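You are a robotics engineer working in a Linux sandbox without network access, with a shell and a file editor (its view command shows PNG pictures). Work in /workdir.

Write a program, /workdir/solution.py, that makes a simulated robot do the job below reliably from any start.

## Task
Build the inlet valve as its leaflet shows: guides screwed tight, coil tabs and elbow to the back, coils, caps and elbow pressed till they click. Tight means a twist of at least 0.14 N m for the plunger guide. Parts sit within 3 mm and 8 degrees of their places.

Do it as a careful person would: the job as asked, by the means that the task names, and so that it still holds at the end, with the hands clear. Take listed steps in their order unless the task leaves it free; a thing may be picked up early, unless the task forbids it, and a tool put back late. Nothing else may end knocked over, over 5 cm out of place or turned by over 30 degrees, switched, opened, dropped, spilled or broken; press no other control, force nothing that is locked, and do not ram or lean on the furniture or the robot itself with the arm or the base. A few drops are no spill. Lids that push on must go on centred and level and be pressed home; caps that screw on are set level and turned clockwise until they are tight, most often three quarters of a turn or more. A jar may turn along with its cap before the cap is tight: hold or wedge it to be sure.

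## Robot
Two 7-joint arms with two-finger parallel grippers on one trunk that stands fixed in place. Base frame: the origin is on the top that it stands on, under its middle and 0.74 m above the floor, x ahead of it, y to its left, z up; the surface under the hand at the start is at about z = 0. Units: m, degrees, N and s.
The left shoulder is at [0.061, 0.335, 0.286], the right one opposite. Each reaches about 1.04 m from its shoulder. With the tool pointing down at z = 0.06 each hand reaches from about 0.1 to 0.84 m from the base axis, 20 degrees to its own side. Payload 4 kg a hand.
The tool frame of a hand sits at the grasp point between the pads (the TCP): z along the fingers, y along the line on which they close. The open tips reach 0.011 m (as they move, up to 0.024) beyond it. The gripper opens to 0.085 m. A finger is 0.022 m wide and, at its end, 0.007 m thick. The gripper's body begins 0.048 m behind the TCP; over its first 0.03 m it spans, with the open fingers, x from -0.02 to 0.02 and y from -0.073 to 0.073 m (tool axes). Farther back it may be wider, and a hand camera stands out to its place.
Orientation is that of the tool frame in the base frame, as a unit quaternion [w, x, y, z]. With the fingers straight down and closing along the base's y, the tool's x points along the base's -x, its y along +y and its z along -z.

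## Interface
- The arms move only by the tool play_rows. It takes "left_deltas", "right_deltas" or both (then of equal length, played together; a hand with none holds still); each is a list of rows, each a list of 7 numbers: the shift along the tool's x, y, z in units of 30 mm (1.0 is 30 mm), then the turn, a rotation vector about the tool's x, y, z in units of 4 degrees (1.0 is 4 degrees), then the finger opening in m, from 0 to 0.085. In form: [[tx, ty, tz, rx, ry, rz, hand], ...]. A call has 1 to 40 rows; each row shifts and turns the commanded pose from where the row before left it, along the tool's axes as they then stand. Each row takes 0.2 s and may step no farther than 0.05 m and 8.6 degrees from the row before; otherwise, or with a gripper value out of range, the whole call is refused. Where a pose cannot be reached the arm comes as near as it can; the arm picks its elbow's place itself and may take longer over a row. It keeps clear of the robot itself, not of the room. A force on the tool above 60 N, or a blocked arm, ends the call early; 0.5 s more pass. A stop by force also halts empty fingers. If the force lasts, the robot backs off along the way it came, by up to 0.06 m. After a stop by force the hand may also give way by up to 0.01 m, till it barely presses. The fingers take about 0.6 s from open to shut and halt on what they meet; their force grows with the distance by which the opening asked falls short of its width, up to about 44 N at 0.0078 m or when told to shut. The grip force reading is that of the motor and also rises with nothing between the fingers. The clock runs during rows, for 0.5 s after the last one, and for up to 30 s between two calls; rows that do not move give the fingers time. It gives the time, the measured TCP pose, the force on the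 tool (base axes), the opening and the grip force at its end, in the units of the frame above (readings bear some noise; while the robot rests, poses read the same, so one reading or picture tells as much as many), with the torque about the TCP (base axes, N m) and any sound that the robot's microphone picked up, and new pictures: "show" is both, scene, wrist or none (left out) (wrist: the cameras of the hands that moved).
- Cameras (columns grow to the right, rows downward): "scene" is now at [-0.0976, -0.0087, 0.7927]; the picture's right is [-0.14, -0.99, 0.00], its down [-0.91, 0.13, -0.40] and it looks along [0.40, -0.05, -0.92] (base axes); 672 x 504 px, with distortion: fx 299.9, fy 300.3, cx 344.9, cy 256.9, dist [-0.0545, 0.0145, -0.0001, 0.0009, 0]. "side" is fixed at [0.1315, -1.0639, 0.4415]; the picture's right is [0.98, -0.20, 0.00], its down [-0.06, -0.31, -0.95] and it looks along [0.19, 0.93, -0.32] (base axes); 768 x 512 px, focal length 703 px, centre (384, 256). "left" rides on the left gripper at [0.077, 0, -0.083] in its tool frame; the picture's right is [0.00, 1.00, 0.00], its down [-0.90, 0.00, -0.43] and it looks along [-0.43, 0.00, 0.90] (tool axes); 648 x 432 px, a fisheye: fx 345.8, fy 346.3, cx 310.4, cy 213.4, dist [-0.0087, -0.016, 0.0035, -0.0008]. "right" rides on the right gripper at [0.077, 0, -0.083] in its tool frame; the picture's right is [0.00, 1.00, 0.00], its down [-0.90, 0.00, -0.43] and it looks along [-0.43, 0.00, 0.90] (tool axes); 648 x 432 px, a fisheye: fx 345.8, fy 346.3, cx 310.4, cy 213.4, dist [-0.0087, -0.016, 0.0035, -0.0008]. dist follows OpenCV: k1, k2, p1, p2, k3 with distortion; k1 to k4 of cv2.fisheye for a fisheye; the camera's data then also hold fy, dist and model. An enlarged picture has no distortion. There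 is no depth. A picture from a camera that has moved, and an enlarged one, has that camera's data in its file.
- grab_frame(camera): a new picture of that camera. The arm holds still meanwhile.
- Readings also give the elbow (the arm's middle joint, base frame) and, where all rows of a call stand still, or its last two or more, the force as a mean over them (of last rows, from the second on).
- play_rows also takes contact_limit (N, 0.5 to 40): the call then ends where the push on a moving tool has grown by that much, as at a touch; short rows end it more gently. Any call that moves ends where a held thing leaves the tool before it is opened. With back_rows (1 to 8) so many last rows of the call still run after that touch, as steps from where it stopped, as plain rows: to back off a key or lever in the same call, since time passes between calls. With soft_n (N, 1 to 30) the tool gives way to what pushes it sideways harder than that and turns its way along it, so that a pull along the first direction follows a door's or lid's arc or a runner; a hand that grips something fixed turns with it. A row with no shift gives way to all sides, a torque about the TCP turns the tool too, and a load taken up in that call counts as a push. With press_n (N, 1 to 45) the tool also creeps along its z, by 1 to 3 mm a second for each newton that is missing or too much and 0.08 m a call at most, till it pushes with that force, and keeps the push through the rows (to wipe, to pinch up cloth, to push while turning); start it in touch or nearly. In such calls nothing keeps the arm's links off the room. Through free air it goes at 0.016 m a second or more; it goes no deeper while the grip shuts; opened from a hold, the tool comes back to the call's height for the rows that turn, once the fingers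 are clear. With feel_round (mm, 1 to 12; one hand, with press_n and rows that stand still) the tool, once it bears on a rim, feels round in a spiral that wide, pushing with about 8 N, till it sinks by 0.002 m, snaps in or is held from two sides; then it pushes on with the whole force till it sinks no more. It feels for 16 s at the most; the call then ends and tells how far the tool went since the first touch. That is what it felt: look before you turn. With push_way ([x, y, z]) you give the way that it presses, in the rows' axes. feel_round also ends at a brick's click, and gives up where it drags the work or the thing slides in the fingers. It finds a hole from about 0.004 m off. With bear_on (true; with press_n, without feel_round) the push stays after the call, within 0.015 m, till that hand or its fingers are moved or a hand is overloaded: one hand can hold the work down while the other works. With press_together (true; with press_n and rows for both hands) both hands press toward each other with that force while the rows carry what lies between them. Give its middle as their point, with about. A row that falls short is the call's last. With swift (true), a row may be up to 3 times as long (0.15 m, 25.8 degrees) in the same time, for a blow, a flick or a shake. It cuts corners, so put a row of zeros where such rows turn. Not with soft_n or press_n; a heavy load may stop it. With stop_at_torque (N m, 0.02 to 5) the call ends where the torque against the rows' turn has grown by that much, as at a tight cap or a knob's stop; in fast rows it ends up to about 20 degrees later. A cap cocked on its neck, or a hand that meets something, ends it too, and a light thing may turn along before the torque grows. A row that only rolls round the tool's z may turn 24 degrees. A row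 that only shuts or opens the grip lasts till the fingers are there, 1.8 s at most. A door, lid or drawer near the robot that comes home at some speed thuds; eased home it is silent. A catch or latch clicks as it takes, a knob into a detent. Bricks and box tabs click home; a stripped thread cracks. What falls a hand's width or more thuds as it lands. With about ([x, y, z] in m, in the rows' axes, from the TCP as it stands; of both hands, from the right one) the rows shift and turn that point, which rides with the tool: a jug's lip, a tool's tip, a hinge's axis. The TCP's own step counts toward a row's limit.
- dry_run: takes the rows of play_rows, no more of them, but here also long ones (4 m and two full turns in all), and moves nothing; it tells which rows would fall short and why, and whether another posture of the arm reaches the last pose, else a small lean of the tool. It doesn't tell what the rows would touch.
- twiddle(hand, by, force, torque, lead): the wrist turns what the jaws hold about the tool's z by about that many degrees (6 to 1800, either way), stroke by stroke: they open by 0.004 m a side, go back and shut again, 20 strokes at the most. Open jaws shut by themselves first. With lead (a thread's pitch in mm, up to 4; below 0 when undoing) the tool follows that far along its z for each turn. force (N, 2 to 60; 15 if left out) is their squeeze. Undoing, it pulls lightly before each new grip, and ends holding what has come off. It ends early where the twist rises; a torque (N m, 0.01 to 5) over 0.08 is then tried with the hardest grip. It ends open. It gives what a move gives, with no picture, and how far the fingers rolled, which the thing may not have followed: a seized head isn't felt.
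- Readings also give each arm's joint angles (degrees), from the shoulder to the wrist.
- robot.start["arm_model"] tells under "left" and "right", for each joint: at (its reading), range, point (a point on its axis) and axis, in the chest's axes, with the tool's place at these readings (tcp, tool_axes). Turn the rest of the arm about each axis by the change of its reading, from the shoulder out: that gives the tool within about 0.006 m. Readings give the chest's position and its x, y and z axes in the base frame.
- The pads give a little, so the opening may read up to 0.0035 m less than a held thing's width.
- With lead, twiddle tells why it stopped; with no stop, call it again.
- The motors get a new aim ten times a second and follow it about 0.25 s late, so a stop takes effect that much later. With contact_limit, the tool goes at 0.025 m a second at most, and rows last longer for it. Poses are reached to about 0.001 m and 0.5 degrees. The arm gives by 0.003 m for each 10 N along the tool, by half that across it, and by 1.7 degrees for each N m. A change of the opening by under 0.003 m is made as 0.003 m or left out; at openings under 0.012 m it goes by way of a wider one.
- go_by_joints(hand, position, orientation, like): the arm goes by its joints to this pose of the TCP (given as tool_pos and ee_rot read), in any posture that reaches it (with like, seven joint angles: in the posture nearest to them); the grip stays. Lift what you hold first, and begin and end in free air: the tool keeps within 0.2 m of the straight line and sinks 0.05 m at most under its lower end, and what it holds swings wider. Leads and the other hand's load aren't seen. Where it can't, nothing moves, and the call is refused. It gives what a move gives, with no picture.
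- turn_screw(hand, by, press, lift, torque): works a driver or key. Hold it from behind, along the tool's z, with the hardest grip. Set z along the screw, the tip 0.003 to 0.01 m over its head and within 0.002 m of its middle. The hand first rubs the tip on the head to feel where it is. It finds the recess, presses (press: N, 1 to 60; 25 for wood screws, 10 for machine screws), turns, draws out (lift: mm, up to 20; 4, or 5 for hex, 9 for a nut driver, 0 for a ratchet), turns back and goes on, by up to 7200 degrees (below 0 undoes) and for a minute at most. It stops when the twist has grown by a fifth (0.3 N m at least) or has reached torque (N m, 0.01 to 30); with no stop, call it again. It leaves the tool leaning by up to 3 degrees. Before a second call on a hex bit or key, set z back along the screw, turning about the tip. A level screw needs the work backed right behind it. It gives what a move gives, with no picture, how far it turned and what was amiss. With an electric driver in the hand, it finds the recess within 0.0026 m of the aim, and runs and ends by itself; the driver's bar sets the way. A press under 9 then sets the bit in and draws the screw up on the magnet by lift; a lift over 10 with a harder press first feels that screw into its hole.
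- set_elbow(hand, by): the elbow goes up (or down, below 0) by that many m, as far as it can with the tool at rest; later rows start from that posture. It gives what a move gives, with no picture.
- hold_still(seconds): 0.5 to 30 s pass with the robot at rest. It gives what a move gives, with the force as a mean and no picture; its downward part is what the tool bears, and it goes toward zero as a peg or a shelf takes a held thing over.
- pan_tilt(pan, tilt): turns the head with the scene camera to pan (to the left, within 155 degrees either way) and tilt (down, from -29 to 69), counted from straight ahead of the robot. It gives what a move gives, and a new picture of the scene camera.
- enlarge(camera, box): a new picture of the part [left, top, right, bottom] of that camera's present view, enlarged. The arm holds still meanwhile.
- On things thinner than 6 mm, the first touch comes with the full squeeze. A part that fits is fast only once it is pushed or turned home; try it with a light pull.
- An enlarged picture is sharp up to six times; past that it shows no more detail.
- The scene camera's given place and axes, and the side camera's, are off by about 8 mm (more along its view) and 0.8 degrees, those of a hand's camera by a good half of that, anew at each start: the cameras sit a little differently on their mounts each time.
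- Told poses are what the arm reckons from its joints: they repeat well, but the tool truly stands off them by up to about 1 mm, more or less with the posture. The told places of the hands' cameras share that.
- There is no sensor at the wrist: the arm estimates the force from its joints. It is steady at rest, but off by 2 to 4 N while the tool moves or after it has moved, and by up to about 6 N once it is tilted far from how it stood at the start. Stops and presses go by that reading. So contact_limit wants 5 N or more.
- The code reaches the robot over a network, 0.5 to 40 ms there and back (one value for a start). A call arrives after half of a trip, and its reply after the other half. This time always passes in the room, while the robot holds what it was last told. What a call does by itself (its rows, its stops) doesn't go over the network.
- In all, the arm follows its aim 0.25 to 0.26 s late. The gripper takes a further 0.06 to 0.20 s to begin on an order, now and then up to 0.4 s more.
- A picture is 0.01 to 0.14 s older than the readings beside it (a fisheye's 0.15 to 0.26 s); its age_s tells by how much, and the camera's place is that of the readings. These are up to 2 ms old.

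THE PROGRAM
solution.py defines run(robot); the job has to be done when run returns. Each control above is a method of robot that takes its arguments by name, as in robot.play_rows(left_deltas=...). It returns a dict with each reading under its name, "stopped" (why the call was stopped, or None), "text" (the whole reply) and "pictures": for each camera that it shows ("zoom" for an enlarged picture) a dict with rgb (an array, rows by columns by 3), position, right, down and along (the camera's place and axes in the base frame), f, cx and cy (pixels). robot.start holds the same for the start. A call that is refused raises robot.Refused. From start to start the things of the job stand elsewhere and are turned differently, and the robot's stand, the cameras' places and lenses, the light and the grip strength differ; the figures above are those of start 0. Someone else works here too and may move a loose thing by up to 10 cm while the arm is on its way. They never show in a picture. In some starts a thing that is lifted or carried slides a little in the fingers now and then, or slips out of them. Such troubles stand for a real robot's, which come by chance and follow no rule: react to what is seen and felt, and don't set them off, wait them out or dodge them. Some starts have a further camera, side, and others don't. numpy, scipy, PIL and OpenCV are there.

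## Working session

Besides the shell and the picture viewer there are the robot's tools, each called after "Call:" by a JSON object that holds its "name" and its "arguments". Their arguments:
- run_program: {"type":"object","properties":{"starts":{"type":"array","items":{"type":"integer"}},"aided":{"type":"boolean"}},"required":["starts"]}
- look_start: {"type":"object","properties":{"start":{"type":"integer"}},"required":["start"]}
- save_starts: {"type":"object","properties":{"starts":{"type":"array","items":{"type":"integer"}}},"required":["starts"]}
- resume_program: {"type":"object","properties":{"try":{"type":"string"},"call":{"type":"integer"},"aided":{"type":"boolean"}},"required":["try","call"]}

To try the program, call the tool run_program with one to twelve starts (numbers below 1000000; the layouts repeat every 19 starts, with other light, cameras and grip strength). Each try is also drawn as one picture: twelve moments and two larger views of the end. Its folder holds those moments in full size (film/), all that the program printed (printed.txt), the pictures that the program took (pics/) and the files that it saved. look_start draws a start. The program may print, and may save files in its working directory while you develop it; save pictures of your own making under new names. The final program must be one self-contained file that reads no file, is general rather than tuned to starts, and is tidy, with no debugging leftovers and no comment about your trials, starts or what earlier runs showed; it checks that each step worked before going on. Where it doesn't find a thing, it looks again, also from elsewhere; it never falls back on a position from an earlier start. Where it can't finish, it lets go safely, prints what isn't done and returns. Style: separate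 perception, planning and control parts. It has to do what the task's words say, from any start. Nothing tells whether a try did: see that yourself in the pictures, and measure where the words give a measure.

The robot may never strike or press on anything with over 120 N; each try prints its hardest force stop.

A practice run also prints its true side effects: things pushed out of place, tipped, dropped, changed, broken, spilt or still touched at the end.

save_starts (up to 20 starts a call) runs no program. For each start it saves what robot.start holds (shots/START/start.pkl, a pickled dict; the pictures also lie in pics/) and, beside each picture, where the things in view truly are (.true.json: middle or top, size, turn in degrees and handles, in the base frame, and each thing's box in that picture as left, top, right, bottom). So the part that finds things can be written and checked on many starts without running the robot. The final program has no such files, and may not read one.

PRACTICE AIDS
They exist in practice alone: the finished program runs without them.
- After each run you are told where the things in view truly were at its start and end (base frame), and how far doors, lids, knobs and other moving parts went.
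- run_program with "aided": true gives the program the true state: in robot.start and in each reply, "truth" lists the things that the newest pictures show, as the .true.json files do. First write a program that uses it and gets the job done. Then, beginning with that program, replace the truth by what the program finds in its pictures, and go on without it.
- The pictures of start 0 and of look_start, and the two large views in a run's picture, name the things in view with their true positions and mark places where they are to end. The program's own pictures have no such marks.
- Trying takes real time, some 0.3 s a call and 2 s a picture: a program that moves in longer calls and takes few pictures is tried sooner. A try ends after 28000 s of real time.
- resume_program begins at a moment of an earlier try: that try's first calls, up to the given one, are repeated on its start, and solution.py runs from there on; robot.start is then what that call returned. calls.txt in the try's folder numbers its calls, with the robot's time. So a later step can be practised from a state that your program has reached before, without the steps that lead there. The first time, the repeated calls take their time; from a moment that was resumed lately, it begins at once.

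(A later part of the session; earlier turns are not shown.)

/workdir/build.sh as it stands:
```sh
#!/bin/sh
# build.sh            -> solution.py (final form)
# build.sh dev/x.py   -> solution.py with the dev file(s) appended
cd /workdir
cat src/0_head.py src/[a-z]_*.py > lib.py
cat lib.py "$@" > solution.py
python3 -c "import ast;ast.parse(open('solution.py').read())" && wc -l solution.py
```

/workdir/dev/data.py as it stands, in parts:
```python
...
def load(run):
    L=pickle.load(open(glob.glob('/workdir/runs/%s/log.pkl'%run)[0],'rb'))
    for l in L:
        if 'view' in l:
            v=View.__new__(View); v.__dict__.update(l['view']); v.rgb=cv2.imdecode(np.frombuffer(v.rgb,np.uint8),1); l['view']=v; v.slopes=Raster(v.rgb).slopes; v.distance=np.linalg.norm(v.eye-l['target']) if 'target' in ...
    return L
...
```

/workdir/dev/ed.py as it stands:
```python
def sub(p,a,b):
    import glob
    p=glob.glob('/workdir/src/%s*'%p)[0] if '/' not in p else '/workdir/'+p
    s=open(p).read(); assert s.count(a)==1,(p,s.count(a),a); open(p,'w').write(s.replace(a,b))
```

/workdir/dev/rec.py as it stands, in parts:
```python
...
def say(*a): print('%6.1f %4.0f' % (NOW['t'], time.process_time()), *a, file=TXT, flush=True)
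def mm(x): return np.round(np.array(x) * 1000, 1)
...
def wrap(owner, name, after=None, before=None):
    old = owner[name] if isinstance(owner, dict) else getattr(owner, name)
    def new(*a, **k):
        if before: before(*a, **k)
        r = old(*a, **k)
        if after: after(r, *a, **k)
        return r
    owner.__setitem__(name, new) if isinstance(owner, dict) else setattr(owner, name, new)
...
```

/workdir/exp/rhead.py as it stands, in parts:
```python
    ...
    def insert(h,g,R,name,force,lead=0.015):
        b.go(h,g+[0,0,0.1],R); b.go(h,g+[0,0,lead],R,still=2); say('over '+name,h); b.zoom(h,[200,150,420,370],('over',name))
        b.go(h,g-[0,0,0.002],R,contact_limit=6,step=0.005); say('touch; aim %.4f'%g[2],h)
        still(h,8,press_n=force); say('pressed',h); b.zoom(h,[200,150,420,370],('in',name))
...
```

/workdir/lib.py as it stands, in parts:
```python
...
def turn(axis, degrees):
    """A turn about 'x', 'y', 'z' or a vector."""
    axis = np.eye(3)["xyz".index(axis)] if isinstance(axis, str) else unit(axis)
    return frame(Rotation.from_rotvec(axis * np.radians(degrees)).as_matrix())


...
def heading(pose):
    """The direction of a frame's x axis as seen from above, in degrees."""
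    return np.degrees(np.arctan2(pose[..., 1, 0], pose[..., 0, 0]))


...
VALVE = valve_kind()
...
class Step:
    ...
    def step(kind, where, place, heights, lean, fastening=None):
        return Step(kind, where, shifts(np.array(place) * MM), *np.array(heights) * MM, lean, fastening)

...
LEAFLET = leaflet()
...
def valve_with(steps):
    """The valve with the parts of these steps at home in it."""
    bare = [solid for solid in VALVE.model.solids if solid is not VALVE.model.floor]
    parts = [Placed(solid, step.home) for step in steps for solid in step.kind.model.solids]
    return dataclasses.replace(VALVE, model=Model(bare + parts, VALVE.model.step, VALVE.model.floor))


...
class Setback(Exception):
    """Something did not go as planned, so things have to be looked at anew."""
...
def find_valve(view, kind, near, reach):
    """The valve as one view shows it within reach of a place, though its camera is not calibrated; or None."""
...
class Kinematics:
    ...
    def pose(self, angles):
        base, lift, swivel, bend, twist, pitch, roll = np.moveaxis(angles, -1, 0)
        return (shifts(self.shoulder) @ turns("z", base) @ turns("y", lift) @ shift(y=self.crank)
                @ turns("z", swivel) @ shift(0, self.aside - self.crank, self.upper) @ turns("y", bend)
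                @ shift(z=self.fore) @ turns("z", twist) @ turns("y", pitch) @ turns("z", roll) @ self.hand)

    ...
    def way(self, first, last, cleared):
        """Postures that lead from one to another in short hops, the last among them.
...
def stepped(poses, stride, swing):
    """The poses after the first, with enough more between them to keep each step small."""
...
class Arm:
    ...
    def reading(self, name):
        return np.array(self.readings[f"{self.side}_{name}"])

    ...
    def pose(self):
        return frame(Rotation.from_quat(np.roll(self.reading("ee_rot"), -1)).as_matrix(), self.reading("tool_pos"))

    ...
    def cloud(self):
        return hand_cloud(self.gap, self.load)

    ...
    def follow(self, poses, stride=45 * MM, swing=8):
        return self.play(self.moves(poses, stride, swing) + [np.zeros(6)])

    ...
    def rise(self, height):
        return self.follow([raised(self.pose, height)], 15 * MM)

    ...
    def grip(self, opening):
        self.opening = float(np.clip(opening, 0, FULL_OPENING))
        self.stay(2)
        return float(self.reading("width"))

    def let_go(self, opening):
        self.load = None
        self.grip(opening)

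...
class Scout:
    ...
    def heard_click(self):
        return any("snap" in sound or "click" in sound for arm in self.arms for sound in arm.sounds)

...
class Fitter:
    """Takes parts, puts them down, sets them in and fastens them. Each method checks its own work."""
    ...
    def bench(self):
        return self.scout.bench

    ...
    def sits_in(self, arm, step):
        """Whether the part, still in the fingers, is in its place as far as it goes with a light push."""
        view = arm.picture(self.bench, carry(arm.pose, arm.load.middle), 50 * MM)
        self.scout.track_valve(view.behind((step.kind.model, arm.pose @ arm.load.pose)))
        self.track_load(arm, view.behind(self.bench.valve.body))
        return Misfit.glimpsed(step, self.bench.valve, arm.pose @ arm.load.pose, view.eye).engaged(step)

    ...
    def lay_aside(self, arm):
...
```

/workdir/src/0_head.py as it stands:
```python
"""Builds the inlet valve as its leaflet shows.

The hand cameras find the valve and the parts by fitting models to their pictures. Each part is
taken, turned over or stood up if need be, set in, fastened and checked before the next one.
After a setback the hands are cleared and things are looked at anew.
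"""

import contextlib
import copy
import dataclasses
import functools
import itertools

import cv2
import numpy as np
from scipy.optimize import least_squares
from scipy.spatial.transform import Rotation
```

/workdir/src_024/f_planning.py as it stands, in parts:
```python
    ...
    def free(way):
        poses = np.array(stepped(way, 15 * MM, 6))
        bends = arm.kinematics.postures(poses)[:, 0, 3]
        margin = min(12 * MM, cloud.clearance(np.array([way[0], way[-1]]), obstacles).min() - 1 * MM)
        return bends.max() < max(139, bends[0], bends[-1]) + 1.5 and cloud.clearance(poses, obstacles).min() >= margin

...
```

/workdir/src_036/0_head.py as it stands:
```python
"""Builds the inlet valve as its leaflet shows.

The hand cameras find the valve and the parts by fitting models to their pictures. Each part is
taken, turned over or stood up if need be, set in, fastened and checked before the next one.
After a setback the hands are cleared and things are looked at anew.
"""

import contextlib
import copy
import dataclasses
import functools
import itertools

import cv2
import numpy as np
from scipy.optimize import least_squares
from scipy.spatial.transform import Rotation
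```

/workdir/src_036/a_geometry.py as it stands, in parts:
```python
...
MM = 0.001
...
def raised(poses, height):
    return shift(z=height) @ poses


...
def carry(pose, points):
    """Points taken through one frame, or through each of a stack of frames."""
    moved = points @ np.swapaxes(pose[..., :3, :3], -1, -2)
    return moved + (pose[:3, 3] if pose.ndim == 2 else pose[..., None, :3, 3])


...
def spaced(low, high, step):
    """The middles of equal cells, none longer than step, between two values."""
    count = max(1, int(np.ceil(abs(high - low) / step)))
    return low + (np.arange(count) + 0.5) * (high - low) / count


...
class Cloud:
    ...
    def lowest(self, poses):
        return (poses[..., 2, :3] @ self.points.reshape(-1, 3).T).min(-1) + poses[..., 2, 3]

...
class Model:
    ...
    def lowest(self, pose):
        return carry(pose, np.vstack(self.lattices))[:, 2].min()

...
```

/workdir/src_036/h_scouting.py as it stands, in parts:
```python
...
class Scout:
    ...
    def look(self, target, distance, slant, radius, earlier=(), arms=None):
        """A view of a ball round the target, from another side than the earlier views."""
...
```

```bash
cd /workdir && cat src/g_control.py; sed -n 60,100p src/d_studying.py
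```

```text
# ======================================================================================
# Control, part 1: moving an arm, gripping and taking pictures
# ======================================================================================

class Arm:
    """One arm with its hand and camera. Both arms share the dict of the latest readings."""

    def __init__(self, robot, side, readings):
        self.robot, self.side, self.readings = robot, side, readings
        chest = frame(np.array(readings["chest axes"]).T, readings["chest position"])
        self.kinematics = Kinematics(robot.start["arm_model"][side], chest)
        self.lens = robot.start["pictures"][side]
        self.mounting = np.eye(4)
        self.opening = FULL_OPENING
        self.parked = False
        self.grey = None        # the board's tone in the latest picture that showed it
        self.sounds = []
        self.held_width = 0.0
        self.load = None        # the Thing in the fingers, with its pose in the tool frame

    def call(self, control, **arguments):
        try:
            reply = getattr(self.robot, control)(**arguments)
        except self.robot.Refused as refusal:
            raise Setback(f"{control} was refused: {refusal}") from None
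        self.readings.update(reply)
        if reply.get("heard"):
            self.sounds.append(str(reply["heard"]))
        return reply

    def reading(self, name):
        return np.array(self.readings[f"{self.side}_{name}"])

    @property
    def pose(self):
        return frame(Rotation.from_quat(np.roll(self.reading("ee_rot"), -1)).as_matrix(), self.reading("tool_pos"))

    @property
    def angles(self):
        return self.reading("joint angles") * self.kinematics.signs

    @property
    def gap(self):
        return self.opening if self.load is None else self.held_width

    @property
    def cloud(self):
        return hand_cloud(self.gap, self.load)

    def rows(self, moves):
        """The argument that has this hand make steps of three shifts and a rotation vector each."""
        scale = np.repeat([30 * MM, np.radians(4)], 3)
        return {f"{self.side}_deltas": [[*map(float, move / scale), float(self.opening)] for move in moves]}

    def moves(self, poses, stride=45 * MM, swing=8):
        way = [self.pose] + stepped([self.pose, *poses], stride, swing)
        return [move_between(a, b) for a, b in zip(way, way[1:])]

    def play(self, moves, **options):
        """Plays steps until they end or a call stops."""
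        for first in range(0, len(moves), 40):
            reply = self.call("play_rows", **self.rows(moves[first:first + 40]), **options)
            if reply["stopped"]:
                break
        return reply

    def follow(self, poses, stride=45 * MM, swing=8):
        return self.play(self.moves(poses, stride, swing) + [np.zeros(6)])

    def stay(self, rows, **options):
        return self.play(np.zeros((rows, 6)), **options)

    def is_at(self, pose, distance=3 * MM, angle=2.0):
        return np.all(np.less(apart(self.pose, pose), (distance, angle)))

    def travel(self, bench, goal, *onward):
        """Goes to a pose in free air, in a posture from which the hand can go on to further ones."""
        self.parked = False
        straight = np.array([self.pose, *stepped([self.pose, goal], 5 * MM, 3)])
        if not (self.is_at(goal, 30 * MM, 20) and keeps_clear(self.cloud, straight, bench.obstacles(self.side))):
            self.cross(bench, [goal, *onward])
        stopped = not self.is_at(goal) and self.follow([goal])["stopped"]
        if stopped or not self.is_at(goal, 5 * MM, 3):
            raise Setback(f"the {self.side} arm does not reach its goal")

    def cross(self, bench, goals):
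        """Goes up, no higher than it has to, and by the joints to a pose over the first goal."""
        failures = 0
        for floor, roundabout, leeway in ((0.075, False, 3), (0.1, False, 3), (0.135, True, 3), (0.135, True, 3),
                                          (0.18, True, 3), (0.22, True, 3), (0.18, True, 15)):
            self.rise_over(floor)
            found = routes(self, bench, goals, floor, roundabout, leeway * MM)
            route = next(itertools.islice(found, failures // 2, None), None)
            if route and all(map(self.hop, route)):
                return
            failures += route is not None
            if roundabout:
                self.draw_back(bench)
        raise Setback(f"the {self.side} arm finds no way to its goal")

    def draw_back(self, bench):
        """Goes a little way toward the middle of the board, where there is more room to turn."""
        goal = shifts(70 * MM * unit((bench.board[:3, 3] - self.pose[:3, 3]) * (1, 1, 0))) @ self.pose
        if keeps_clear(self.cloud, np.array([self.pose, *stepped([self.pose, goal], 10 * MM, 3)]),
                       bench.obstacles(self.side), 0.0):
            self.follow([goal], 25 * MM)

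    def hop(self, angles):
        """Goes to a posture by the joints or, if the robot refuses that, by rows; tells whether it got there."""
        pose, arrived = self.kinematics.pose(angles), True
        try:
            reply = self.call("go_by_joints", hand=self.side, position=pose[:3, 3].tolist(),
                              orientation=np.roll(Rotation.from_matrix(pose[:3, :3]).as_quat(), 1).tolist(),
                              like=(angles * self.kinematics.signs).tolist())
        except Setback:
            reply = self.follow(self.kinematics.pose(np.linspace(self.angles, angles, 12)[1:]), 20 * MM, 5)
            arrived = self.is_at(pose, 10 * MM, 5) and np.abs(self.angles - angles).max() < 25
        if reply["stopped"]:
            raise Setback(f"the {self.side} arm was stopped on its way: {reply['stopped']}")
        return arrived

    def resting_angles(self):
        return np.array([25 * OUTWARD[self.side], 0, 0, 75, 0, 100, np.clip(self.angles[6], -100, 100)])

    def park(self, bench):
        if not self.parked:
            self.travel(bench, self.kinematics.pose(self.resting_angles()))
            self.parked = True

    def settle(self, goal):
        """Makes a short move, and then good what it fell short by."""
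        for near, share in ((0.3, 1.0), (0.4, 1.0), (0.5, 0.6), (0.8, 0.5), (1.0, 0.5)):
            if self.is_at(goal, near * MM, near + 0.1):
                break
            stopped = self.follow([between(self.pose, goal, share)])["stopped"]
            if stopped:
                raise Setback(f"the {self.side} hand was stopped: {stopped}")
        if not self.is_at(goal, 2.5 * MM, 2):
            raise Setback(f"the {self.side} hand fell short of its goal")

    def lower(self, goal, slowly=6 * MM):
        """Goes to a pose, the last of the way slowly, unless it touches something; tells how far above it is."""
        near = raised(goal, np.clip(self.pose[2, 3] - goal[2, 3], 0, slowly))
        self.play(self.moves([near, *stepped([near, goal], 1.5 * MM, 2)], 5 * MM, 2), contact_limit=7)
        return self.pose[2, 3] - goal[2, 3]

    def rise(self, height):
        return self.follow([raised(self.pose, height)], 15 * MM)

    def rise_over(self, floor):
        """Lifts the hand until all of it, and its load, is over a height."""
        height = floor - self.cloud.lowest(self.pose)
        stopped = height > 3 * MM and self.follow([raised(self.pose, height)], 30 * MM)["stopped"]
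        if stopped:
            raise Setback(f"the {self.side} hand was stopped on its way up: {stopped}")

    def press(self, force, rows=8, **options):
        """Pushes straight down."""
        return self.stay(rows, press_n=force, push_way=(-self.pose[2, :3]).tolist(), **options)

    def grip(self, opening):
        self.opening = float(np.clip(opening, 0, FULL_OPENING))
        self.stay(2)
        return float(self.reading("width"))

    def let_go(self, opening):
        self.load = None
        self.grip(opening)

    def picture(self, bench, target, radius):
        """An enlarged view of a ball round the target."""
        sight = carry(inverse(self.pose @ CAMERA_ON_TOOL @ self.mounting), target)
        focal, size = self.lens["f"], np.array(self.lens["rgb"].shape[1::-1])
        middle = (self.lens["cx"], self.lens["cy"]) + focal * unit(sight[:2]) * np.radians(angle_between(sight, UP))
        half = int(np.clip(focal * np.arctan(radius / np.linalg.norm(sight)), 54, size.min() / 2 - 1))
        middle = np.clip(np.rint(middle), half, size - half).astype(int)
        reply = self.call("enlarge", camera=self.side, box=[*map(int, middle - half), *map(int, middle + half)])
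        view = View(reply["pictures"]["zoom"], self.pose, self.mounting)
        view.blinds = [(hand_shape(round(self.gap / MM))[0], self.pose)]
        view.distance, tone = np.linalg.norm(sight), board_grey(view, bench)
        view.grey = self.grey = tone if tone is not None else self.grey if self.grey is not None else np.full(3, 4.5)
        return view
            found.append(thing)
    return found


def follow_valve(valve, view):
    """The valve where a view shows it, if that is near where it was; else None.

    A grazing view hardly tells depth, so a small move along its line of sight is not believed.
    """
    sight = unit(valve.middle - view.eye)
    for reaches, enough, doubt in (((2.5, 1.5, 1), 0.33, ramp(angle_between(sight, -UP), 50, 70)),
                                   ((9, 6, 4, 2.5, 1.5, 1), 0.42, 0.0)):
        found = fit_thing(valve, [view], reaches, LEVEL)
        if found.support > enough and abs(found.pose[2, 3] - BOARD_TOP) < 3 * MM:
            place = found.pose[:3, 3] - doubt * sight * (sight @ (found.middle - valve.middle))
            return dataclasses.replace(found, pose=shifts(place) @ turn("z", heading(found.pose)))
    return None


def follow_load(load, view):
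    """The thing in the fingers as a view shows it, slid or not, in the tool frame; or None.

    One view hardly tells depth, so a slide is taken to go the way that the weight pulls.
    """
    downhill = unit(-view.tool[2, :3] * (1, 0, 1))
    sight = view.tool @ turn_onto(UP, load.middle - CAMERA_ON_TOOL[:3, 3])

    def fitted(slid):
        start = Thing(load.kind, view.tool @ shifts(slid * MM * downhill) @ load.pose)
        found = fit_thing(start, [view], (2.5, 1.5, 1), PINCHED, sight)
        strayed = np.linalg.norm(found.middle - start.middle) / MM
        found.pose = inverse(view.tool) @ found.pose
        found.score = found.support - 0.05 * bool(slid) - abs(slid) / 200 - strayed / 16
        return found

    best = fitted(0)
    for enough, slides in ((0.48, range(2, 13, 2)), (0.33, (-6, -4, -2, 14, 16, 18))):
        if best.score < enough:
            best = max(best, *map(fitted, slides), key=lambda thing: thing.score)
    return best if best.support > 0.25 else None
```

```bash
cd /workdir && cat > solution.py <<'E'
import numpy as np
from scipy.spatial.transform import Rotation
np.set_printoptions(precision=1, suppress=True)
def run(robot):
    R = dict(robot.start); op = [0.023]
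    def pos(): return np.array(R['left_tool_pos']) * 1000
    def play(rows, **k):
        r = robot.play_rows(left_deltas=[[x / 30, y / 30, z / 30, 0, 0, 0, op[0]] for x, y, z in rows], **k); R.update(r); return r
    def go(p, step=5, **k):
        rot = Rotation.from_quat(np.roll(R['left_ee_rot'], -1)).as_matrix(); d = (p - pos()) @ rot
        n = int(np.ceil(np.linalg.norm(d) / step)) or 1
        return play([d / n] * n + [(0, 0, 0)] * (not k), **k)
    def truth():
        r = robot.grab_frame(camera='left')
        return [(t['name'][-5:], np.round(np.array(t['centre']) * 1000), t['tilt'], t['yaw']) for t in r['truth'] if t['name'] in ('red coil', 'valve body') or 'guide' in t['name'] and t['centre'][1] > -0.08]
    top = pos(); print('start', top, R['left_width'], truth())
    rng = np.random.default_rng(1)
    for i in range(14):
        off = np.array([*rng.normal(0, 0.6, 2), 0])
        go(top + off); go(top + off)
        go(top + off - (0, 0, 46), 1.5, contact_limit=7); h = pos()[2] - (top[2] - 45)
        print(i, 'off', off, 'stop at', round(h, 1), R['left_ft_force'])
        if h > 28 or (h > 8 and i % 2):
            r = play([(0, 0, 0)] * 4, press_n=9, feel_round=3); h = pos()[2] - (top[2] - 45); print('   FR ->', round(h, 1), (r['stopped'] or '')[28:90])
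        if 8 < h < 28:
            print('   before', truth())
            op[0] = 0.048; play([(0, 0, 0)] * 2); print('   opened', R.get('heard'), truth())
            go(top - (0, 0, 43.5)); op[0] = 0.023; play([(0, 0, 0)] * 2)
        op[0] = 0.048; play([(0, 0, 0)] * 2); op[0] = 0.023; play([(0, 0, 0)] * 2)
        go(np.array([*pos()[:2], top[2]]), 5)
        print('   up', truth())
E
```

```text
(no output)
```

Call:
{"name": "resume_program", "arguments": {"try": "036_start308", "call": 647, "aided": true}}

```text
start 308: the program ran to its end; ended at 1497 s after 154 calls; force stops 0; side effects: valve coil is still touched; valve guide does not stay where it was left; valve plunger does not stay where it was left; valve diaphragm does not stay where it was left; picture: runs/037_start308/film.png
truly, at the start (base frame, m): valve diaphragm middle [0.174, 0.175, 0.013], turned -89.0 degrees; steel plunger middle [0.233, 0.069, 0.026], turned 141.0 degrees; filter screen middle [0.331, 0.229, 0.021], turned 74.0 degrees; valve diaphragm middle [0.288, -0.344, 0.019], turned 66.0 degrees; steel plunger middle [0.37, 0.022, 0.026], turned -159.0 degrees; filter screen middle [0.425, -0.195, 0.021], turned 79.0 degrees; plunger guide middle [0.141, 0.248, 0.014], turned 127.0 degrees; red coil middle [0.15, -0.217, 0.016], turned 119.0 degrees; red dust cap middle [0.14, -0.09, 0.017], turned -8.0 degrees; plunger guide middle [0.144, -0.42, 0.014], turned 152.0 degrees; blue coil middle [0.406, -0.034, 0.027], turned -59.0 degrees; blue dust cap middle [0.365, -0.392, 0.028], turned -89.0 degrees; outlet elbow middle [0.399, 0.121, 0.02], turned 131.0 degrees; valve leaflet middle [0.615, -0.328, 0.133], turned -91.0 degrees; valve job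 board middle [0.341, -0.08, 0.017], turned -90.0 degrees; valve body middle [0.271, -0.08, 0.034], turned -90.0 degrees
truly, at the end (base frame, m): valve diaphragm middle [0.284, -0.046, 0.093], turned -155.0 degrees; steel plunger middle [0.284, -0.046, 0.108], turned 140.0 degrees; filter screen middle [0.331, 0.229, 0.021], turned 74.0 degrees; valve diaphragm middle [0.285, -0.113, 0.094], turned 69.0 degrees; steel plunger middle [0.285, -0.113, 0.109], turned -160.0 degrees; filter screen middle [0.425, -0.195, 0.021], turned 79.0 degrees; plunger guide middle [0.284, -0.046, 0.113], turned -42.0 degrees; red coil middle [0.292, -0.046, 0.128], turned -98.0 degrees; red dust cap middle [0.14, -0.09, 0.017], turned -8.0 degrees; plunger guide middle [0.285, -0.114, 0.114], turned 166.0 degrees; blue coil middle [0.406, -0.034, 0.027], turned -59.0 degrees; blue dust cap middle [0.365, -0.392, 0.028], turned -89.0 degrees; outlet elbow middle [0.328, -0.08, 0.087], turned -92.0 degrees; valve body middle [0.268, -0.08, 0.069], turned -89.0 degrees; valve job board middle [0.341, -0.08, 0.017], turned -90.0 degrees; valve leaflet middle [0.615, -0.328, 0.133], turned -91.0 degrees
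]), 6, -102.0), (' body', array([274., -81.,  34.]), 0, -91.0)]
   opened None [('guide', array([291., -47.,  78.]), 0, -43.0), (' coil', array([299., -50.,  87.]), 0, -108.0), (' body', array([274., -81.,  34.]), 0, -91.0)]
   up [('guide', array([289., -50., 113.]), 2, -43.0), (' coil', array([298., -51., 130.]), 4, -102.0), (' body', array([271., -84.,  70.]), 2, -91.0)]
10 off [ 0.  -0.2  0. ] stop at 12.3 [0.1, -1.6, -13.9]
   before [('guide', array([290., -50.,  80.]), 2, -43.0), (' coil', array([299., -51.,  98.]), 5, -102.0), (' body', array([273., -84.,  37.]), 2, -91.0)]
   opened None [('guide', array([289., -51.,  78.]), 0, -43.0), (' coil', array([297., -52.,  87.]), 0, -100.0), (' body', array([272., -84.,  34.]), 0, -91.0)]
   up [('guide', array([291., -49., 112.]), 1, -46.0), (' coil', array([299., -51., 128.]), 4, -102.0), (' body', array([273., -83.,  69.]), 1, -94.0)]
11 off [0.8 0.6 0. ] stop at 10.7 [-0.2, -0.7, -17.5]
   FR -> 11.6 
   before [('guide', array([293., -49.,  78.]), 0, -42.0), (' coil', array([302., -50.,  95.]), 3, -98.0), (' body', array([278., -83.,  34.]), 0, -89.0)]
   opened None [('guide', array([293., -49.,  78.]), 0, -42.0), (' coil', array([301., -50.,  87.]), 0, -100.0), (' body', array([277., -83.,  34.]), 0, -89.0)]
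   up [('guide', array([291., -53., 115.]), 2, -42.0), (' coil', array([300., -54., 131.]), 4, -100.0), (' body', array([274., -87.,  71.]), 2, -89.0)]
12 off [-1.6 -1.1  0. ] stop at 9.7 [-0.2, -1.1, -18.2]
   before [('guide', array([289., -50.,  79.]), 2, -41.0), (' coil', array([298., -52.,  96.]), 4, -100.0), (' body', array([273., -85.,  36.]), 2, -88.0)]
   opened None [('guide', array([287., -50.,  78.]), 0, -41.0), (' coil', array([295., -52.,  87.]), 0, -101.0), (' body', array([272., -85.,  34.]), 0, -89.0)]
   up [('guide', array([289., -47., 106.]), 1, -44.0), (' coil', array([297., -48., 125.]), 4, -99.0), (' body', array([271., -80.,  62.]), 1, -92.0)]
13 off [-0.1 -0.3  0. ] stop at 15.0 [0.6, 0.0, -16.6]
   FR -> 16.2 
   before [('guide', array([284., -51.,  78.]), 0, -40.0), (' coil', array([292., -52.,  99.]), 4, -99.0), (' body', array([269., -86.,  34.]), 0, -88.0)]
   opened None [('guide', array([284., -50.,  78.]), 0, -40.0), (' coil', array([292., -51.,  87.]), 0, -102.0), (' body', array([269., -85.,  34.]), 0, -88.0)]
   up [('guide', array([284., -46., 113.]), 1, -42.0), (' coil', array([292., -46., 128.]), 4, -98.0), (' body', array([268., -80.,  69.]), 1, -89.0)]
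```

```bash
cd /workdir && sed -e "s/array(//g; s/\. */ /g; s/)//g; s/(//g; s/'//g; s/  */ /g" runs/037_start308/printed.txt | cut -c1-150 | head -48; grep -n "proud" src/*.py
```

```text
start [287 1 -45 9 146 3] 0 0307 [guide, [287 , -46 , 78 ], 0, -43 0, coil, [296 , -47 , 132 ], 0, -93 0, body, [271 , -80 , 34 ], 0, -90 0]
0 off [0 2 0 5 0 ] stop at 20 5 [-0 3, -0 5, 0 0]
 before [guide, [287 , -46 , 78 ], 0, -43 0, coil, [296 , -47 , 107 ], 0, -94 0, body, [271 , -80 , 34 ], 0, -90 0]
 opened None [guide, [287 , -46 , 78 ], 0, -43 0, coil, [296 , -46 , 87 ], 0, -90 0, body, [271 , -80 , 34 ], 0, -90 0]
 up [guide, [287 , -46 , 78 ], 0, -43 0, coil, [297 , -46 , 131 ], 0, -92 0, body, [271 , -80 , 34 ], 0, -90 0]
1 off [ 0 2 -0 8 0 ] stop at 34 1 [1 3, 0 9, 0 8]
 FR -> 1 6 : it sank and bears again, or is held from two sides; the comm
 up [guide, [287 , -46 , 78 ], 0, -43 0, coil, [296 , -47 , 131 ], 0, -92 0, body, [271 , -80 , 34 ], 0, -90 0]
2 off [0 5 0 3 0 ] stop at 1 7 [-1 4, 1 3, 0 8]
 up [guide, [287 , -46 , 78 ], 0, -43 0, coil, [297 , -46 , 131 ], 0, -94 0, body, [271 , -80 , 34 ], 0, -90 0]
3 off [-0 3 0 3 0 ] stop at 1 6 [-0 2, 1 9, 0 1]
 up [guide, [287 , -46 , 78 ], 0, -43 0, coil, [295 , -47 , 131 ], 0, -94 0, body, [271 , -80 , 34 ], 0, -90 0]
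4 off [0 2 0 2 0 ] stop at 21 1 [1 7, -2 6, 4 2]
 before [guide, [287 , -46 , 78 ], 0, -43 0, coil, [295 , -46 , 107 ], 0, -94 0, body, [271 , -80 , 34 ], 0, -90 0]
 opened None [guide, [287 , -46 , 78 ], 0, -43 0, coil, [296 , -47 , 87 ], 0, -93 0, body, [271 , -80 , 34 ], 0, -90 0]
 up [guide, [287 , -46 , 78 ], 0, -43 0, coil, [296 , -46 , 131 ], 0, -94 0, body, [271 , -80 , 34 ], 0, -90 0]
5 off [0 0 3 0 ] stop at 1 7 [-1 4, -0 3, 0 4]
 up [guide, [287 , -46 , 78 ], 0, -43 0, coil, [296 , -46 , 131 ], 0, -94 0, body, [271 , -80 , 34 ], 0, -90 0]
6 off [-0 4 -0 1 0 ] stop at 22 0 [0 9, 0 5, 1 0]
 before [guide, [287 , -46 , 78 ], 0, -43 0, coil, [296 , -47 , 108 ], 0, -94 0, body, [271 , -80 , 34 ], 0, -90 0]
 opened None [guide, [287 , -46 , 78 ], 0, -43 0, coil, [295 , -48 , 87 ], 0, -103 0, body, [271 , -80 , 34 ], 0, -90 0]
 up [guide, [288 , -43 , 95 ], 7, -42 0, coil, [295 , -47 , 124 ], 1, -102 0, body, [275 , -72 , 47 ], 7, -89 0]
7 off [-0 3 0 4 0 ] stop at 34 2 [1 3, 0 7, -15 9]
 FR -> 26 3 : it sank and bears again, or is held from two sides; the comm
 before [guide, [290 , -41 , 83 ], 2, -43 0, coil, [299 , -43 , 112 ], 4, -102 0, body, [275 , -73 , 37 ], 2, -90 0]
 opened None [guide, [292 , -39 , 78 ], 0, -43 0, coil, [300 , -42 , 87 ], 0, -108 0, body, [276 , -73 , 34 ], 0, -91 0]
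 up [guide, [289 , -45 , 101 ], 3, -43 0, coil, [297 , -47 , 131 ], 3, -102 0, body, [274 , -77 , 55 ], 3, -90 0]
8 off [ 0 -0 2 0 ] stop at 25 9 [1 5, -1 0, -17 0]
 before [guide, [290 , -47 , 83 ], 2, -44 0, coil, [297 , -49 , 112 ], 3, -102 0, body, [274 , -80 , 38 ], 2, -91 0]
 opened None [guide, [291 , -46 , 78 ], 0, -44 0, coil, [299 , -48 , 87 ], 0, -107 0, body, [274 , -79 , 34 ], 0, -91 0]
 up [guide, [291 , -48 , 101 ], 3, -43 0, coil, [299 , -50 , 131 ], 3, -102 0, body, [275 , -79 , 55 ], 3, -91 0]
9 off [-0 5 -0 2 0 ] stop at 27 9 [2 7, 1 0, -15 5]
 FR -> 21 4 : it sank and bears again, or is held from two sides; the comm
 before [guide, [291 , -47 , 78 ], 0, -43 0, coil, [299 , -48 , 108 ], 6, -102 0, body, [274 , -81 , 34 ], 0, -91 0]
 opened None [guide, [291 , -47 , 78 ], 0, -43 0, coil, [299 , -50 , 87 ], 0, -108 0, body, [274 , -81 , 34 ], 0, -91 0]
 up [guide, [289 , -50 , 113 ], 2, -43 0, coil, [298 , -51 , 130 ], 4, -102 0, body, [271 , -84 , 70 ], 2, -91 0]
10 off [ 0 -0 2 0 ] stop at 12 3 [0 1, -1 6, -13 9]
 before [guide, [290 , -50 , 80 ], 2, -43 0, coil, [299 , -51 , 98 ], 5, -102 0, body, [273 , -84 , 37 ], 2, -91 0]
 opened None [guide, [289 , -51 , 78 ], 0, -43 0, coil, [297 , -52 , 87 ], 0, -100 0, body, [272 , -84 , 34 ], 0, -91 0]
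 up [guide, [291 , -49 , 112 ], 1, -46 0, coil, [299 , -51 , 128 ], 4, -102 0, body, [273 , -83 , 69 ], 1, -94 0]
11 off [0 8 0 6 0 ] stop at 10 7 [-0 2, -0 7, -17 5]
 FR -> 11 6 
 before [guide, [293 , -49 , 78 ], 0, -42 0, coil, [302 , -50 , 95 ], 3, -98 0, body, [278 , -83 , 34 ], 0, -89 0]
 opened None [guide, [293 , -49 , 78 ], 0, -42 0, coil, [301 , -50 , 87 ], 0, -100 0, body, [277 , -83 , 34 ], 0, -89 0]
 up [guide, [291 , -53 , 115 ], 2, -42 0, coil, [300 , -54 , 131 ], 4, -100 0, body, [274 , -87 , 71 ], 2, -89 0]
12 off [-1 6 -1 1 0 ] stop at 9 7 [-0 2, -1 1, -18 2]
 before [guide, [289 , -50 , 79 ], 2, -41 0, coil, [298 , -52 , 96 ], 4, -100 0, body, [273 , -85 , 36 ], 2, -88 0]
 opened None [guide, [287 , -50 , 78 ], 0, -41 0, coil, [295 , -52 , 87 ], 0, -101 0, body, [272 , -85 , 34 ], 0, -89 0]
src/b_catalogue.py:170:    proud: float                # how far above its home it may stay when it is only set in
src/d_studying.py:128:        return self.across < 4 * MM and self.height < step.proud + 1.5 * MM and self.tilt < 7
src/d_studying.py:154:    part = best(start for height in np.arange(0, step.proud + 3 * MM, 3.5 * MM)
src/i_handling.py:99:            if arm.pose[2, 3] - tool[2, 3] > step.proud:
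src/i_handling.py:120:        above = step.kind.height + step.proud + 13 * MM - height
src/i_handling.py:148:        highest = step.proud + (4 * MM if step.fastening else 8 * MM)
```

```bash
cd /workdir && cat dev/ed.py && python3 - <<'E'
import sys; sys.path.insert(0,'dev')
from ed import sub
sub('g_control','''    def rise_over(self, floor):
''','''    def draw_out(self, height):
        """Lifts the load by stages, and tells whether it came free. If it drags the valve along, it goes back."""
        start = self.pose
        for stage in spaced(0, height, 12 * MM)[1:]:
            self.follow([raised(start, stage)], 15 * MM)
            if self.reading("ft_force")[2] < -10:
                self.follow([start], 5 * MM)
                return False
        return True

    def rise_over(self, floor):
''')
sub('i_handling','''            if self.scout.heard_click() or self.sits_in(arm, step):
                arm.let_go(plan.release)
                arm.rise(step.kind.height + 5 * MM)
                return
            arm.rise(tool[2, 3] + step.clear + 8 * MM - arm.pose[2, 3])
''','''            if (self.scout.heard_click() or self.sits_in(arm, step)
                    or not arm.draw_out(tool[2, 3] + step.clear + 8 * MM - arm.pose[2, 3])):
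                arm.let_go(plan.release)
                arm.rise(step.kind.height + 5 * MM)
                return
''')
sub('i_handling','''        """Whether the part, still in the fingers, is in its place as far as it goes with a light push."""
''','''        """Whether the part, still in the fingers, is far enough in its place to be let go."""
''')
sub('i_handling','''            if not arm.load and arm.opening > 5 * MM and arm.reading("grasp_force") > 1.5:
                arm.grip(arm.opening + 14 * MM)     # something is wedged between the fingers
            if not arm.parked:
                arm.rise(np.clip(0.12 - arm.cloud.lowest(arm.pose), 0, 70 * MM))
            if arm.load:
                self.last_place = carry(arm.pose, arm.load.middle)
                if arm.reading("grasp_force") > 8:
                    self.lay_aside(arm)
                arm.let_go(arm.held_width + 16 * MM)
                arm.rise(np.clip(0.1 - arm.cloud.lowest(arm.pose), 0, 70 * MM))
''','''            if arm.load:
                self.last_place = carry(arm.pose, arm.load.middle)
                if arm.draw_out(arm.retreat) and arm.reading("grasp_force") > 8:
                    self.lay_aside(arm)
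                arm.let_go(arm.held_width + 16 * MM)
            elif arm.opening > 5 * MM and arm.reading("grasp_force") > 1.5:
                arm.grip(arm.opening + 14 * MM)     # something is wedged between the fingers
            if not arm.parked:
                arm.rise(arm.retreat)
''')
sub('g_control','''    def rows(self, moves):
''','''    @property
    def retreat(self):
        """How far the hand has to go up to be clear of the work."""
        return np.clip(0.12 - self.cloud.lowest(self.pose), 0, 70 * MM)

    def rows(self, moves):
''')
sub('d_studying','''        """Whether the part is in its place as far as a light push brings it."""
        return self.across < 4 * MM and self.height < step.proud + 1.5 * MM and self.tilt < 7
''','''        """Whether the part is in as far as a light push brings it, or so far that it slides on by itself."""
        highest = max(step.proud + 1.5 * MM, step.entry - 13 * MM)
        return self.across < 4 * MM and self.height < highest and self.tilt < 7
''')
sub('d_finding','''def find_valve(view, kind, near, reach):
    """The valve as one view shows it within reach of a place, though its camera is not calibrated; or None."""
''','''def find_valve(view, kind, near, reach, yaws=range(-24, 25, 6)):
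    """The valve as one view shows it within reach of a place, though its camera is not calibrated; or None."""
''')
sub('d_finding','''for yaw in range(-24, 25, 6)])
''','''for yaw in yaws])
''')
sub('d_finding','''for some in np.array_split(poses, 60)])''','''for some in np.array_split(poses, 7 * len(yaws))])''')
E
grep -n "def spaced" -A5 src/a_geometry.py; grep -n "def stepped" -A14 src/*.py; cat dev/data.py | head -30
```

```text
def sub(p,a,b):
    import glob
    p=glob.glob('/workdir/src/%s*'%p)[0] if '/' not in p else '/workdir/'+p
    s=open(p).read(); assert s.count(a)==1,(p,s.count(a),a); open(p,'w').write(s.replace(a,b))
118:def spaced(low, high, step):
119-    """The middles of equal cells, none longer than step, between two values."""
120-    count = max(1, int(np.ceil(abs(high - low) / step)))
121-    return low + (np.arange(count) + 0.5) * (high - low) / count
122-
123-
src/f_planning.py:100:def stepped(poses, stride, swing):
src/f_planning.py-101-    """The poses after the first, with enough more between them to keep each step small."""
src/f_planning.py-102-    result = []
src/f_planning.py-103-    for a, b in zip(poses, poses[1:]):
src/f_planning.py-104-        distance, angle = apart(a, b)
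src/f_planning.py-105-        count = max(1, int(np.ceil(max(distance / stride, angle / swing))))
src/f_planning.py-106-        result += [between(a, b, (i + 1) / count) for i in range(count)]
src/f_planning.py-107-    return result
import sys,pickle,glob,time; sys.path.insert(0,'/workdir')
from lib import *
from mont import mont
np.set_printoptions(precision=4,suppress=True,linewidth=170)
def load(run):
    L=pickle.load(open(glob.glob('/workdir/runs/%s/log.pkl'%run)[0],'rb'))
    for l in L:
        if 'view' in l:
            v=View.__new__(View); v.__dict__.update(l['view']); v.rgb=cv2.imdecode(np.frombuffer(v.rgb,np.uint8),1); l['view']=v; v.slopes=Raster(v.rgb).slopes; v.distance=np.linalg.norm(v.eye-l['target']) if 'target' in l else .3; v.blinds=[(hand_shape(round(l.get('gap',.085)/MM))[0],v.tool)]
    return L
def bgr(v): return np.ascontiguousarray(v.rgb[...,::-1])
def draw(im,v,model,pose,col=(0,255,255),scale=1):
    p,_=model.lines(carry(inverse(pose),v.pose[:3,3]))
    for x,y in (v.project(carry(pose,p))+.5)*scale-.5: cv2.circle(im,(int(round(x*4)),int(round(y*4))),2,col,-1,cv2.LINE_AA,2)
    return im
MOUNT=pickle.load(open('/workdir/dev/mount.pkl','rb'))
RUNS=sorted({k[0] for k in MOUNT})
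def loadc(run):
    L=load(run)
    for l in L:
        if 'view' in l: l['view'].pose=l['view'].mounted(MOUNT[run,l['side']])
    return L
def rect(v,x0,x1,y0,y1,z,cell):
    g=np.stack(np.broadcast_arrays(np.arange(x1,x0,-cell)[:,None],np.arange(y1,y0,-cell),z),-1)
    return cv2.remap(bgr(v),v.project(g).astype(np.float32),None,cv2.INTER_LINEAR)
NAMES={'valve diaphragm':DIAPHRAGM,'steel plunger':PLUNGER,'filter screen':SCREEN,'plunger guide':GUIDE,'red coil':COILS['red'],'blue coil':COILS['blue'],'red dust cap':CAPS['red'],'blue dust cap':CAPS['blue'],'outlet elbow':ELBOW,'valve body':VALVE}
def true_pose(t):
    """pose from the truth, where it can be told (else None)"""
    k=NAMES[t['name']]; c=np.array(t['centre'])
    if k is VALVE: return shift(c[0],c[1],0.011)@turn('z',t['yaw']+90)
```

```bash
cd /workdir && python3 - <<'E'
import sys; sys.path.insert(0,'dev')
from ed import sub
sub('g_control','''        for stage in spaced(0, height, 12 * MM)[1:]:
            self.follow([raised(start, stage)], 15 * MM)
''','''        for stage in stepped([start, raised(start, height)], 12 * MM, 8):
            self.follow([stage])
''')
sub('h_scouting','''        for x, y in itertools.product((-0.04, 0.04), (0, 0.18, -0.18)):
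            target = carry(self.bench.board, np.array([x, y, 0.03]))
            valve = find_valve(self.look(target, 0.33, 15, 0.17, arms=arms), valve_with(self.fitted), target, 0.12)
''','''        """Looks over the board for the valve: first as facing about ahead, then as turned any other way."""
        for yaws, x, y in itertools.product((AHEAD, range(30, 331, 6)), (-0.04, 0.04), (0, 0.18, -0.18)):
            target = carry(self.bench.board, np.array([x, y, 0.03]))
            view = self.look(target, 0.33, 15, 0.17, arms=arms)
            valve = find_valve(view, valve_with(self.fitted), target, 0.12, yaws)
''')
sub('d_finding','''def find_valve(view, kind, near, reach, yaws=range(-24, 25, 6)):''','''AHEAD = range(-24, 25, 6)


def find_valve(view, kind, near, reach, yaws=AHEAD):''')
E
sh build.sh; cat > dev/t_yaw.py <<'E'
import sys; sys.path.insert(0,'dev')
from data import *
import resource
L=load('036_start304')
for i in range(170,176):
    l=L[i]; k=valve_with(tuple(LEAFLET[j] for j in l['fitted'])); t=time.process_time()
    v=find_valve(l['view'],k,l['target'],0.12,range(30,331,6))
    print(i,l['target'],v and (v.pose[:3,3],heading(v.pose),v.support),round(time.process_time()-t,1),resource.getrusage(0).ru_maxrss//1000)
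E
python3 dev/t_yaw.py; grep -n "calibrate(" -B3 -A3 src/h_scouting.py | head -5
```

```text
2620 solution.py
170 [ 0.2995 -0.0813  0.03  ] (array([ 0.3381, -0.1799,  0.0114]), np.float64(-98.64267074771018), np.float64(0.604279029327544)) 3.1 491
171 [0.2998 0.0987 0.03  ] None 5.1 523
172 [ 0.2993 -0.2613  0.03  ] (array([ 0.3387, -0.1814,  0.0101]), np.float64(-98.7707370678191), np.float64(0.6063119233129473)) 3.0 564
173 [ 0.3795 -0.0814  0.03  ] (array([ 0.3386, -0.1797,  0.0129]), np.float64(-98.55917740785051), np.float64(0.5954674660043375)) 2.9 564
174 [0.3798 0.0986 0.03  ] None 4.9 564
175 [ 0.3793 -0.2614  0.03  ] (array([ 0.339 , -0.1798,  0.0113]), np.float64(-98.6362414209401), np.float64(0.5962409750440817)) 3.2 564
49-            if self.bench.valve is None:
50-                self.seek_valve([arm])
51-            valve_views = self.look_round(self.bench.valve.middle, 0.24, (15, 35, 35), 0.085, [arm])
52:            calibration = calibrate(valve_views, self.bench.valve)
53-            if calibration is None:
```

```bash
cd /workdir && python3 - <<'E'
import sys; sys.path.insert(0,'dev')
from ed import sub
sub('d_finding','''    seen = [find_valve(view, VALVE, valve.pose[:3, 3], 45 * MM) for view in views]
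''','''    seen = [find_valve(view, VALVE, valve.pose[:3, 3], 45 * MM, np.add(AHEAD, heading(valve.pose))) for view in views]
''')
E
cat > dev/x_cling.py <<'E'


# ---- provoke the rare paths of set_in ----
SEEN = set()
real_sits = Fitter.sits_in
def sits_in(self, arm, step):
    r = real_sits(self, arm, step)
    if step in SEEN or not step.fastening: return r
    SEEN.add(step)
    if 'coil' in step.kind.name:
        arm.follow([raised(arm.pose, 8 * MM) @ turn('x', 3.5)], 5 * MM)
        if 'blue' in step.kind.name: raise Setback('provoked')
    return False
Fitter.sits_in = sits_in
wrap(Arm, 'draw_out', lambda r, arm, h: say('  DRAW', r, mm(h), arm.reading('ft_force')))
E
sh build.sh dev/rec.py dev/x_cling.py; awk 'length>120' lib.py | wc -l
```

```text
2715 solution.py
0
```

Call:
{"name": "run_program", "arguments": {"starts": [173,174], "aided": true}}

```text
start 173: the program ran to its end; ended at 2042 s after 1109 calls; force stops 0; side effects: none; picture: runs/038_start173/film.png
truly, at the start (base frame, m): valve diaphragm middle [0.137, 0.24, 0.008], turned -95.0 degrees; steel plunger middle [0.149, 0.035, 0.015], turned 160.0 degrees; filter screen middle [0.433, 0.241, 0.021], turned -36.0 degrees; valve diaphragm middle [0.367, -0.092, 0.019], turned -50.0 degrees; steel plunger middle [0.29, 0.403, 0.026], turned -8.0 degrees; filter screen middle [0.335, -0.262, 0.021], turned 90.0 degrees; plunger guide middle [0.161, 0.151, 0.014], turned 113.0 degrees; red coil middle [0.276, -0.059, 0.027], turned -166.0 degrees; red dust cap middle [0.237, 0.211, 0.028], turned -80.0 degrees; plunger guide middle [0.107, -0.136, 0.014], turned 22.0 degrees; blue coil middle [0.432, 0.058, 0.027], turned 117.0 degrees; blue dust cap middle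 [0.286, -0.178, 0.028], turned -42.0 degrees; outlet elbow middle [0.398, 0.141, 0.02], turned -120.0 degrees; valve leaflet middle [0.62, -0.196, 0.133], turned -90.0 degrees; valve job board middle [0.341, 0.07, 0.017], turned -90.0 degrees; valve body middle [0.271, 0.07, 0.034], turned -90.0 degrees
truly, at the end (base frame, m): valve diaphragm middle [0.288, 0.108, 0.059], turned -80.0 degrees; steel plunger middle [0.288, 0.108, 0.073], turned 167.0 degrees; filter screen middle [0.24, 0.106, 0.055], turned -33.0 degrees; valve diaphragm middle [0.29, 0.04, 0.059], turned -48.0 degrees; steel plunger middle [0.29, 0.04, 0.073], turned -6.0 degrees; filter screen middle [0.242, 0.039, 0.055], turned 46.0 degrees; plunger guide middle [0.29, 0.04, 0.078], turned 116.0 degrees; red coil middle [0.297, 0.109, 0.086], turned -86.0 degrees; red dust cap middle [0.24, 0.107, 0.052], turned -79.0 degrees; plunger guide middle [0.288, 0.108, 0.078], turned -11.0 degrees; blue coil middle [0.299, 0.041, 0.086], turned -86.0 degrees; blue dust cap middle [0.242, 0.039, 0.052], turned -40.0 degrees; outlet elbow middle [0.333, 0.076, 0.052], turned -88.0 degrees
Setback: the elbow is not where it was.
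Setback: the guide met something on its way down.
Setback: provoked.
The valve is built.

start 174: the program ran to its end; ended at 1794 s after 1000 calls; force stops 0; side effects: none; picture: runs/038_start174/film.png
truly, at the start (base frame, m): valve diaphragm middle [0.165, -0.065, 0.008], turned -124.0 degrees; steel plunger middle [0.264, -0.269, 0.026], turned -109.0 degrees; filter screen middle [0.387, 0.05, 0.021], turned -52.0 degrees; valve diaphragm middle [0.346, -0.249, 0.019], turned 145.0 degrees; steel plunger middle [0.394, 0.108, 0.026], turned 83.0 degrees; filter screen middle [0.403, -0.058, 0.021], turned -140.0 degrees; plunger guide middle [0.154, 0.23, 0.014], turned 50.0 degrees; red coil middle [0.282, -0.116, 0.027], turned 171.0 degrees; red dust cap middle [0.13, 0.117, 0.017], turned -56.0 degrees; plunger guide middle [0.114, -0.16, 0.014], turned -139.0 degrees; blue coil middle [0.293, 0.33, 0.027], turned -164.0 degrees; blue dust cap middle [0.352, -0.115, 0.028], turned -96.0 degrees; outlet elbow middle [0.367, 0.279, 0.02], turned -60.0 degrees; valve leaflet middle [0.611, -0.25, 0.133], turned -90.0 degrees; valve job board middle [0.341, 0.02, 0.017], turned -90.0 degrees; valve body middle [0.271, 0.02, 0.034], turned -90.0 degrees
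truly, at the end (base frame, m): valve diaphragm middle [0.285, -0.016, 0.059], turned -123.0 degrees; steel plunger middle [0.287, 0.052, 0.073], turned -113.0 degrees; filter screen middle [0.238, -0.014, 0.055], turned -55.0 degrees; valve diaphragm middle [0.287, 0.052, 0.059], turned 169.0 degrees; steel plunger middle [0.285, -0.016, 0.073], turned 76.0 degrees; filter screen middle [0.24, 0.053, 0.056], turned -142.0 degrees; plunger guide middle [0.285, -0.016, 0.078], turned -104.0 degrees; red coil middle [0.296, 0.051, 0.086], turned -94.0 degrees; red dust cap middle [0.24, 0.053, 0.052], turned -48.0 degrees; plunger guide middle [0.287, 0.052, 0.078], turned 8.0 degrees; blue coil middle [0.294, -0.016, 0.086], turned -92.0 degrees; blue dust cap middle [0.237, -0.015, 0.052], turned -98.0 degrees; outlet elbow middle [0.33, 0.017, 0.052], turned -91.0 degrees
Setback: provoked.
Setback: the screen is not where it was.
Setback: the screen (blue inlet) is not at home.
The valve is built.
```

```bash
cd /workdir; for r in 173 174; do echo "== $r"; grep -n -B1 "DRAW\|SETBACK" runs/038_start$r/log.txt | grep -v "^--" | sed -e 's/  */ /g' | cut -c1-130; done
```

```text
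== 173
13- 199.1 37 hoverfit v[27] [ 1. -0.9 -0. ] 0.05 was 0.8
14: 199.1 37 !!! SETBACK the elbow is not where it was call 99
43- 331.9 50 engaged True [0.8 5.5] [ 2.3 -0.2]
44: 334.0 50 DRAW True 15.3 [-0.1 2.7 2.2]
187- 803.6 75 engaged True [0.3 4.3] [0.9 0. ]
188: 807.5 75 DRAW True 43.4 [ 0.4 -0.7 1.8]
246-1076.3 86 lower [12.8 0.1 -3. -0.3 -0.1 -0.6]
247:1076.3 86 !!! SETBACK the guide met something on its way down call 583
248:1081.8 86 DRAW True 70.0 [0. 3.3 1.5]
279-1228.8 93 engaged True [0. 4.9] [0.6 0. ]
280:1230.9 93 DRAW False 42.1 [ -0.9 -0.2 -12.5]
320-1425.6 98 engaged True [0.4 0.5] [0.1 0.4]
321:1430.7 98 DRAW True 36.1 [ 0. -0.7 0.3]
360-1559.2 107 engaged True [0.5 1.7] [0.4 0.2]
361:1560.7 107 !!! SETBACK provoked call 826
362:1562.7 107 DRAW False 43.3 [-0.8 -1.7 1.1]
440-1828.5 128 engaged True [0.4 1. ] [0.2 0. ]
441:1832.8 128 DRAW True 37.1 [ 0.7 -0.4 0.9]
473-1933.0 135 engaged True [1. 1.9] [0.3 0. ]
474:1936.2 135 DRAW True 35.7 [ 0.4 -0.7 1.8]
== 174
33- 276.1 37 engaged True [0.2 4.1] [2. 0.4]
34: 278.2 37 DRAW False 16.6 [ 2.2 0.3 -11. ]
173- 676.5 60 engaged True [0.3 5.3] [0.1 0. ]
174: 679.4 60 DRAW False 42.2 [-2.4 1.1 2. ]
207- 857.2 65 grip 26.4 -> 34.9 g 48.7 F [-2.3 1.2 -1.6] Tz 0.22 dT -0.02
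208: 869.6 65 !!! SETBACK go_by_joints was refused: it found no way there; nothing moved call 476
226- 929.5 68 engaged True [0.1 4.2] [0.6 0. ]
227: 933.4 68 DRAW True 43.1 [0. 0.4 1.5]
279-1148.7 74 engaged True [0.2 1.8] [ 1.2 -0.1]
280:1153.5 74 DRAW False 34.8 [-2.2 -0.5 7.5]
310-1268.1 82 engaged True [0.2 1.4] [ 0.3 -0.2]
311:1270.0 82 !!! SETBACK provoked call 680
312:1273.3 82 DRAW False 44.4 [-5.1 -7.8 22.5]
347-1366.5 97 hoverfit v[125] [0.1 0.5 0. ] 0.07 was 0.48
348:1366.5 97 !!! SETBACK the screen is not where it was call 738
388-1477.0 107 misfit [0.3 2. ] [0.4 0. ]
389:1477.0 107 !!! SETBACK the screen (blue inlet) is not at home call 815
420-1568.0 114 engaged True [1. 0.6] [0.9 0. ]
421:1572.2 114 DRAW True 37.2 [2.1 0. 1.2]
453-1670.2 121 engaged True [0.2 1. ] [0.3 0. ]
454:1674.4 121 DRAW True 37.3 [0.7 0.3 0.3]
```

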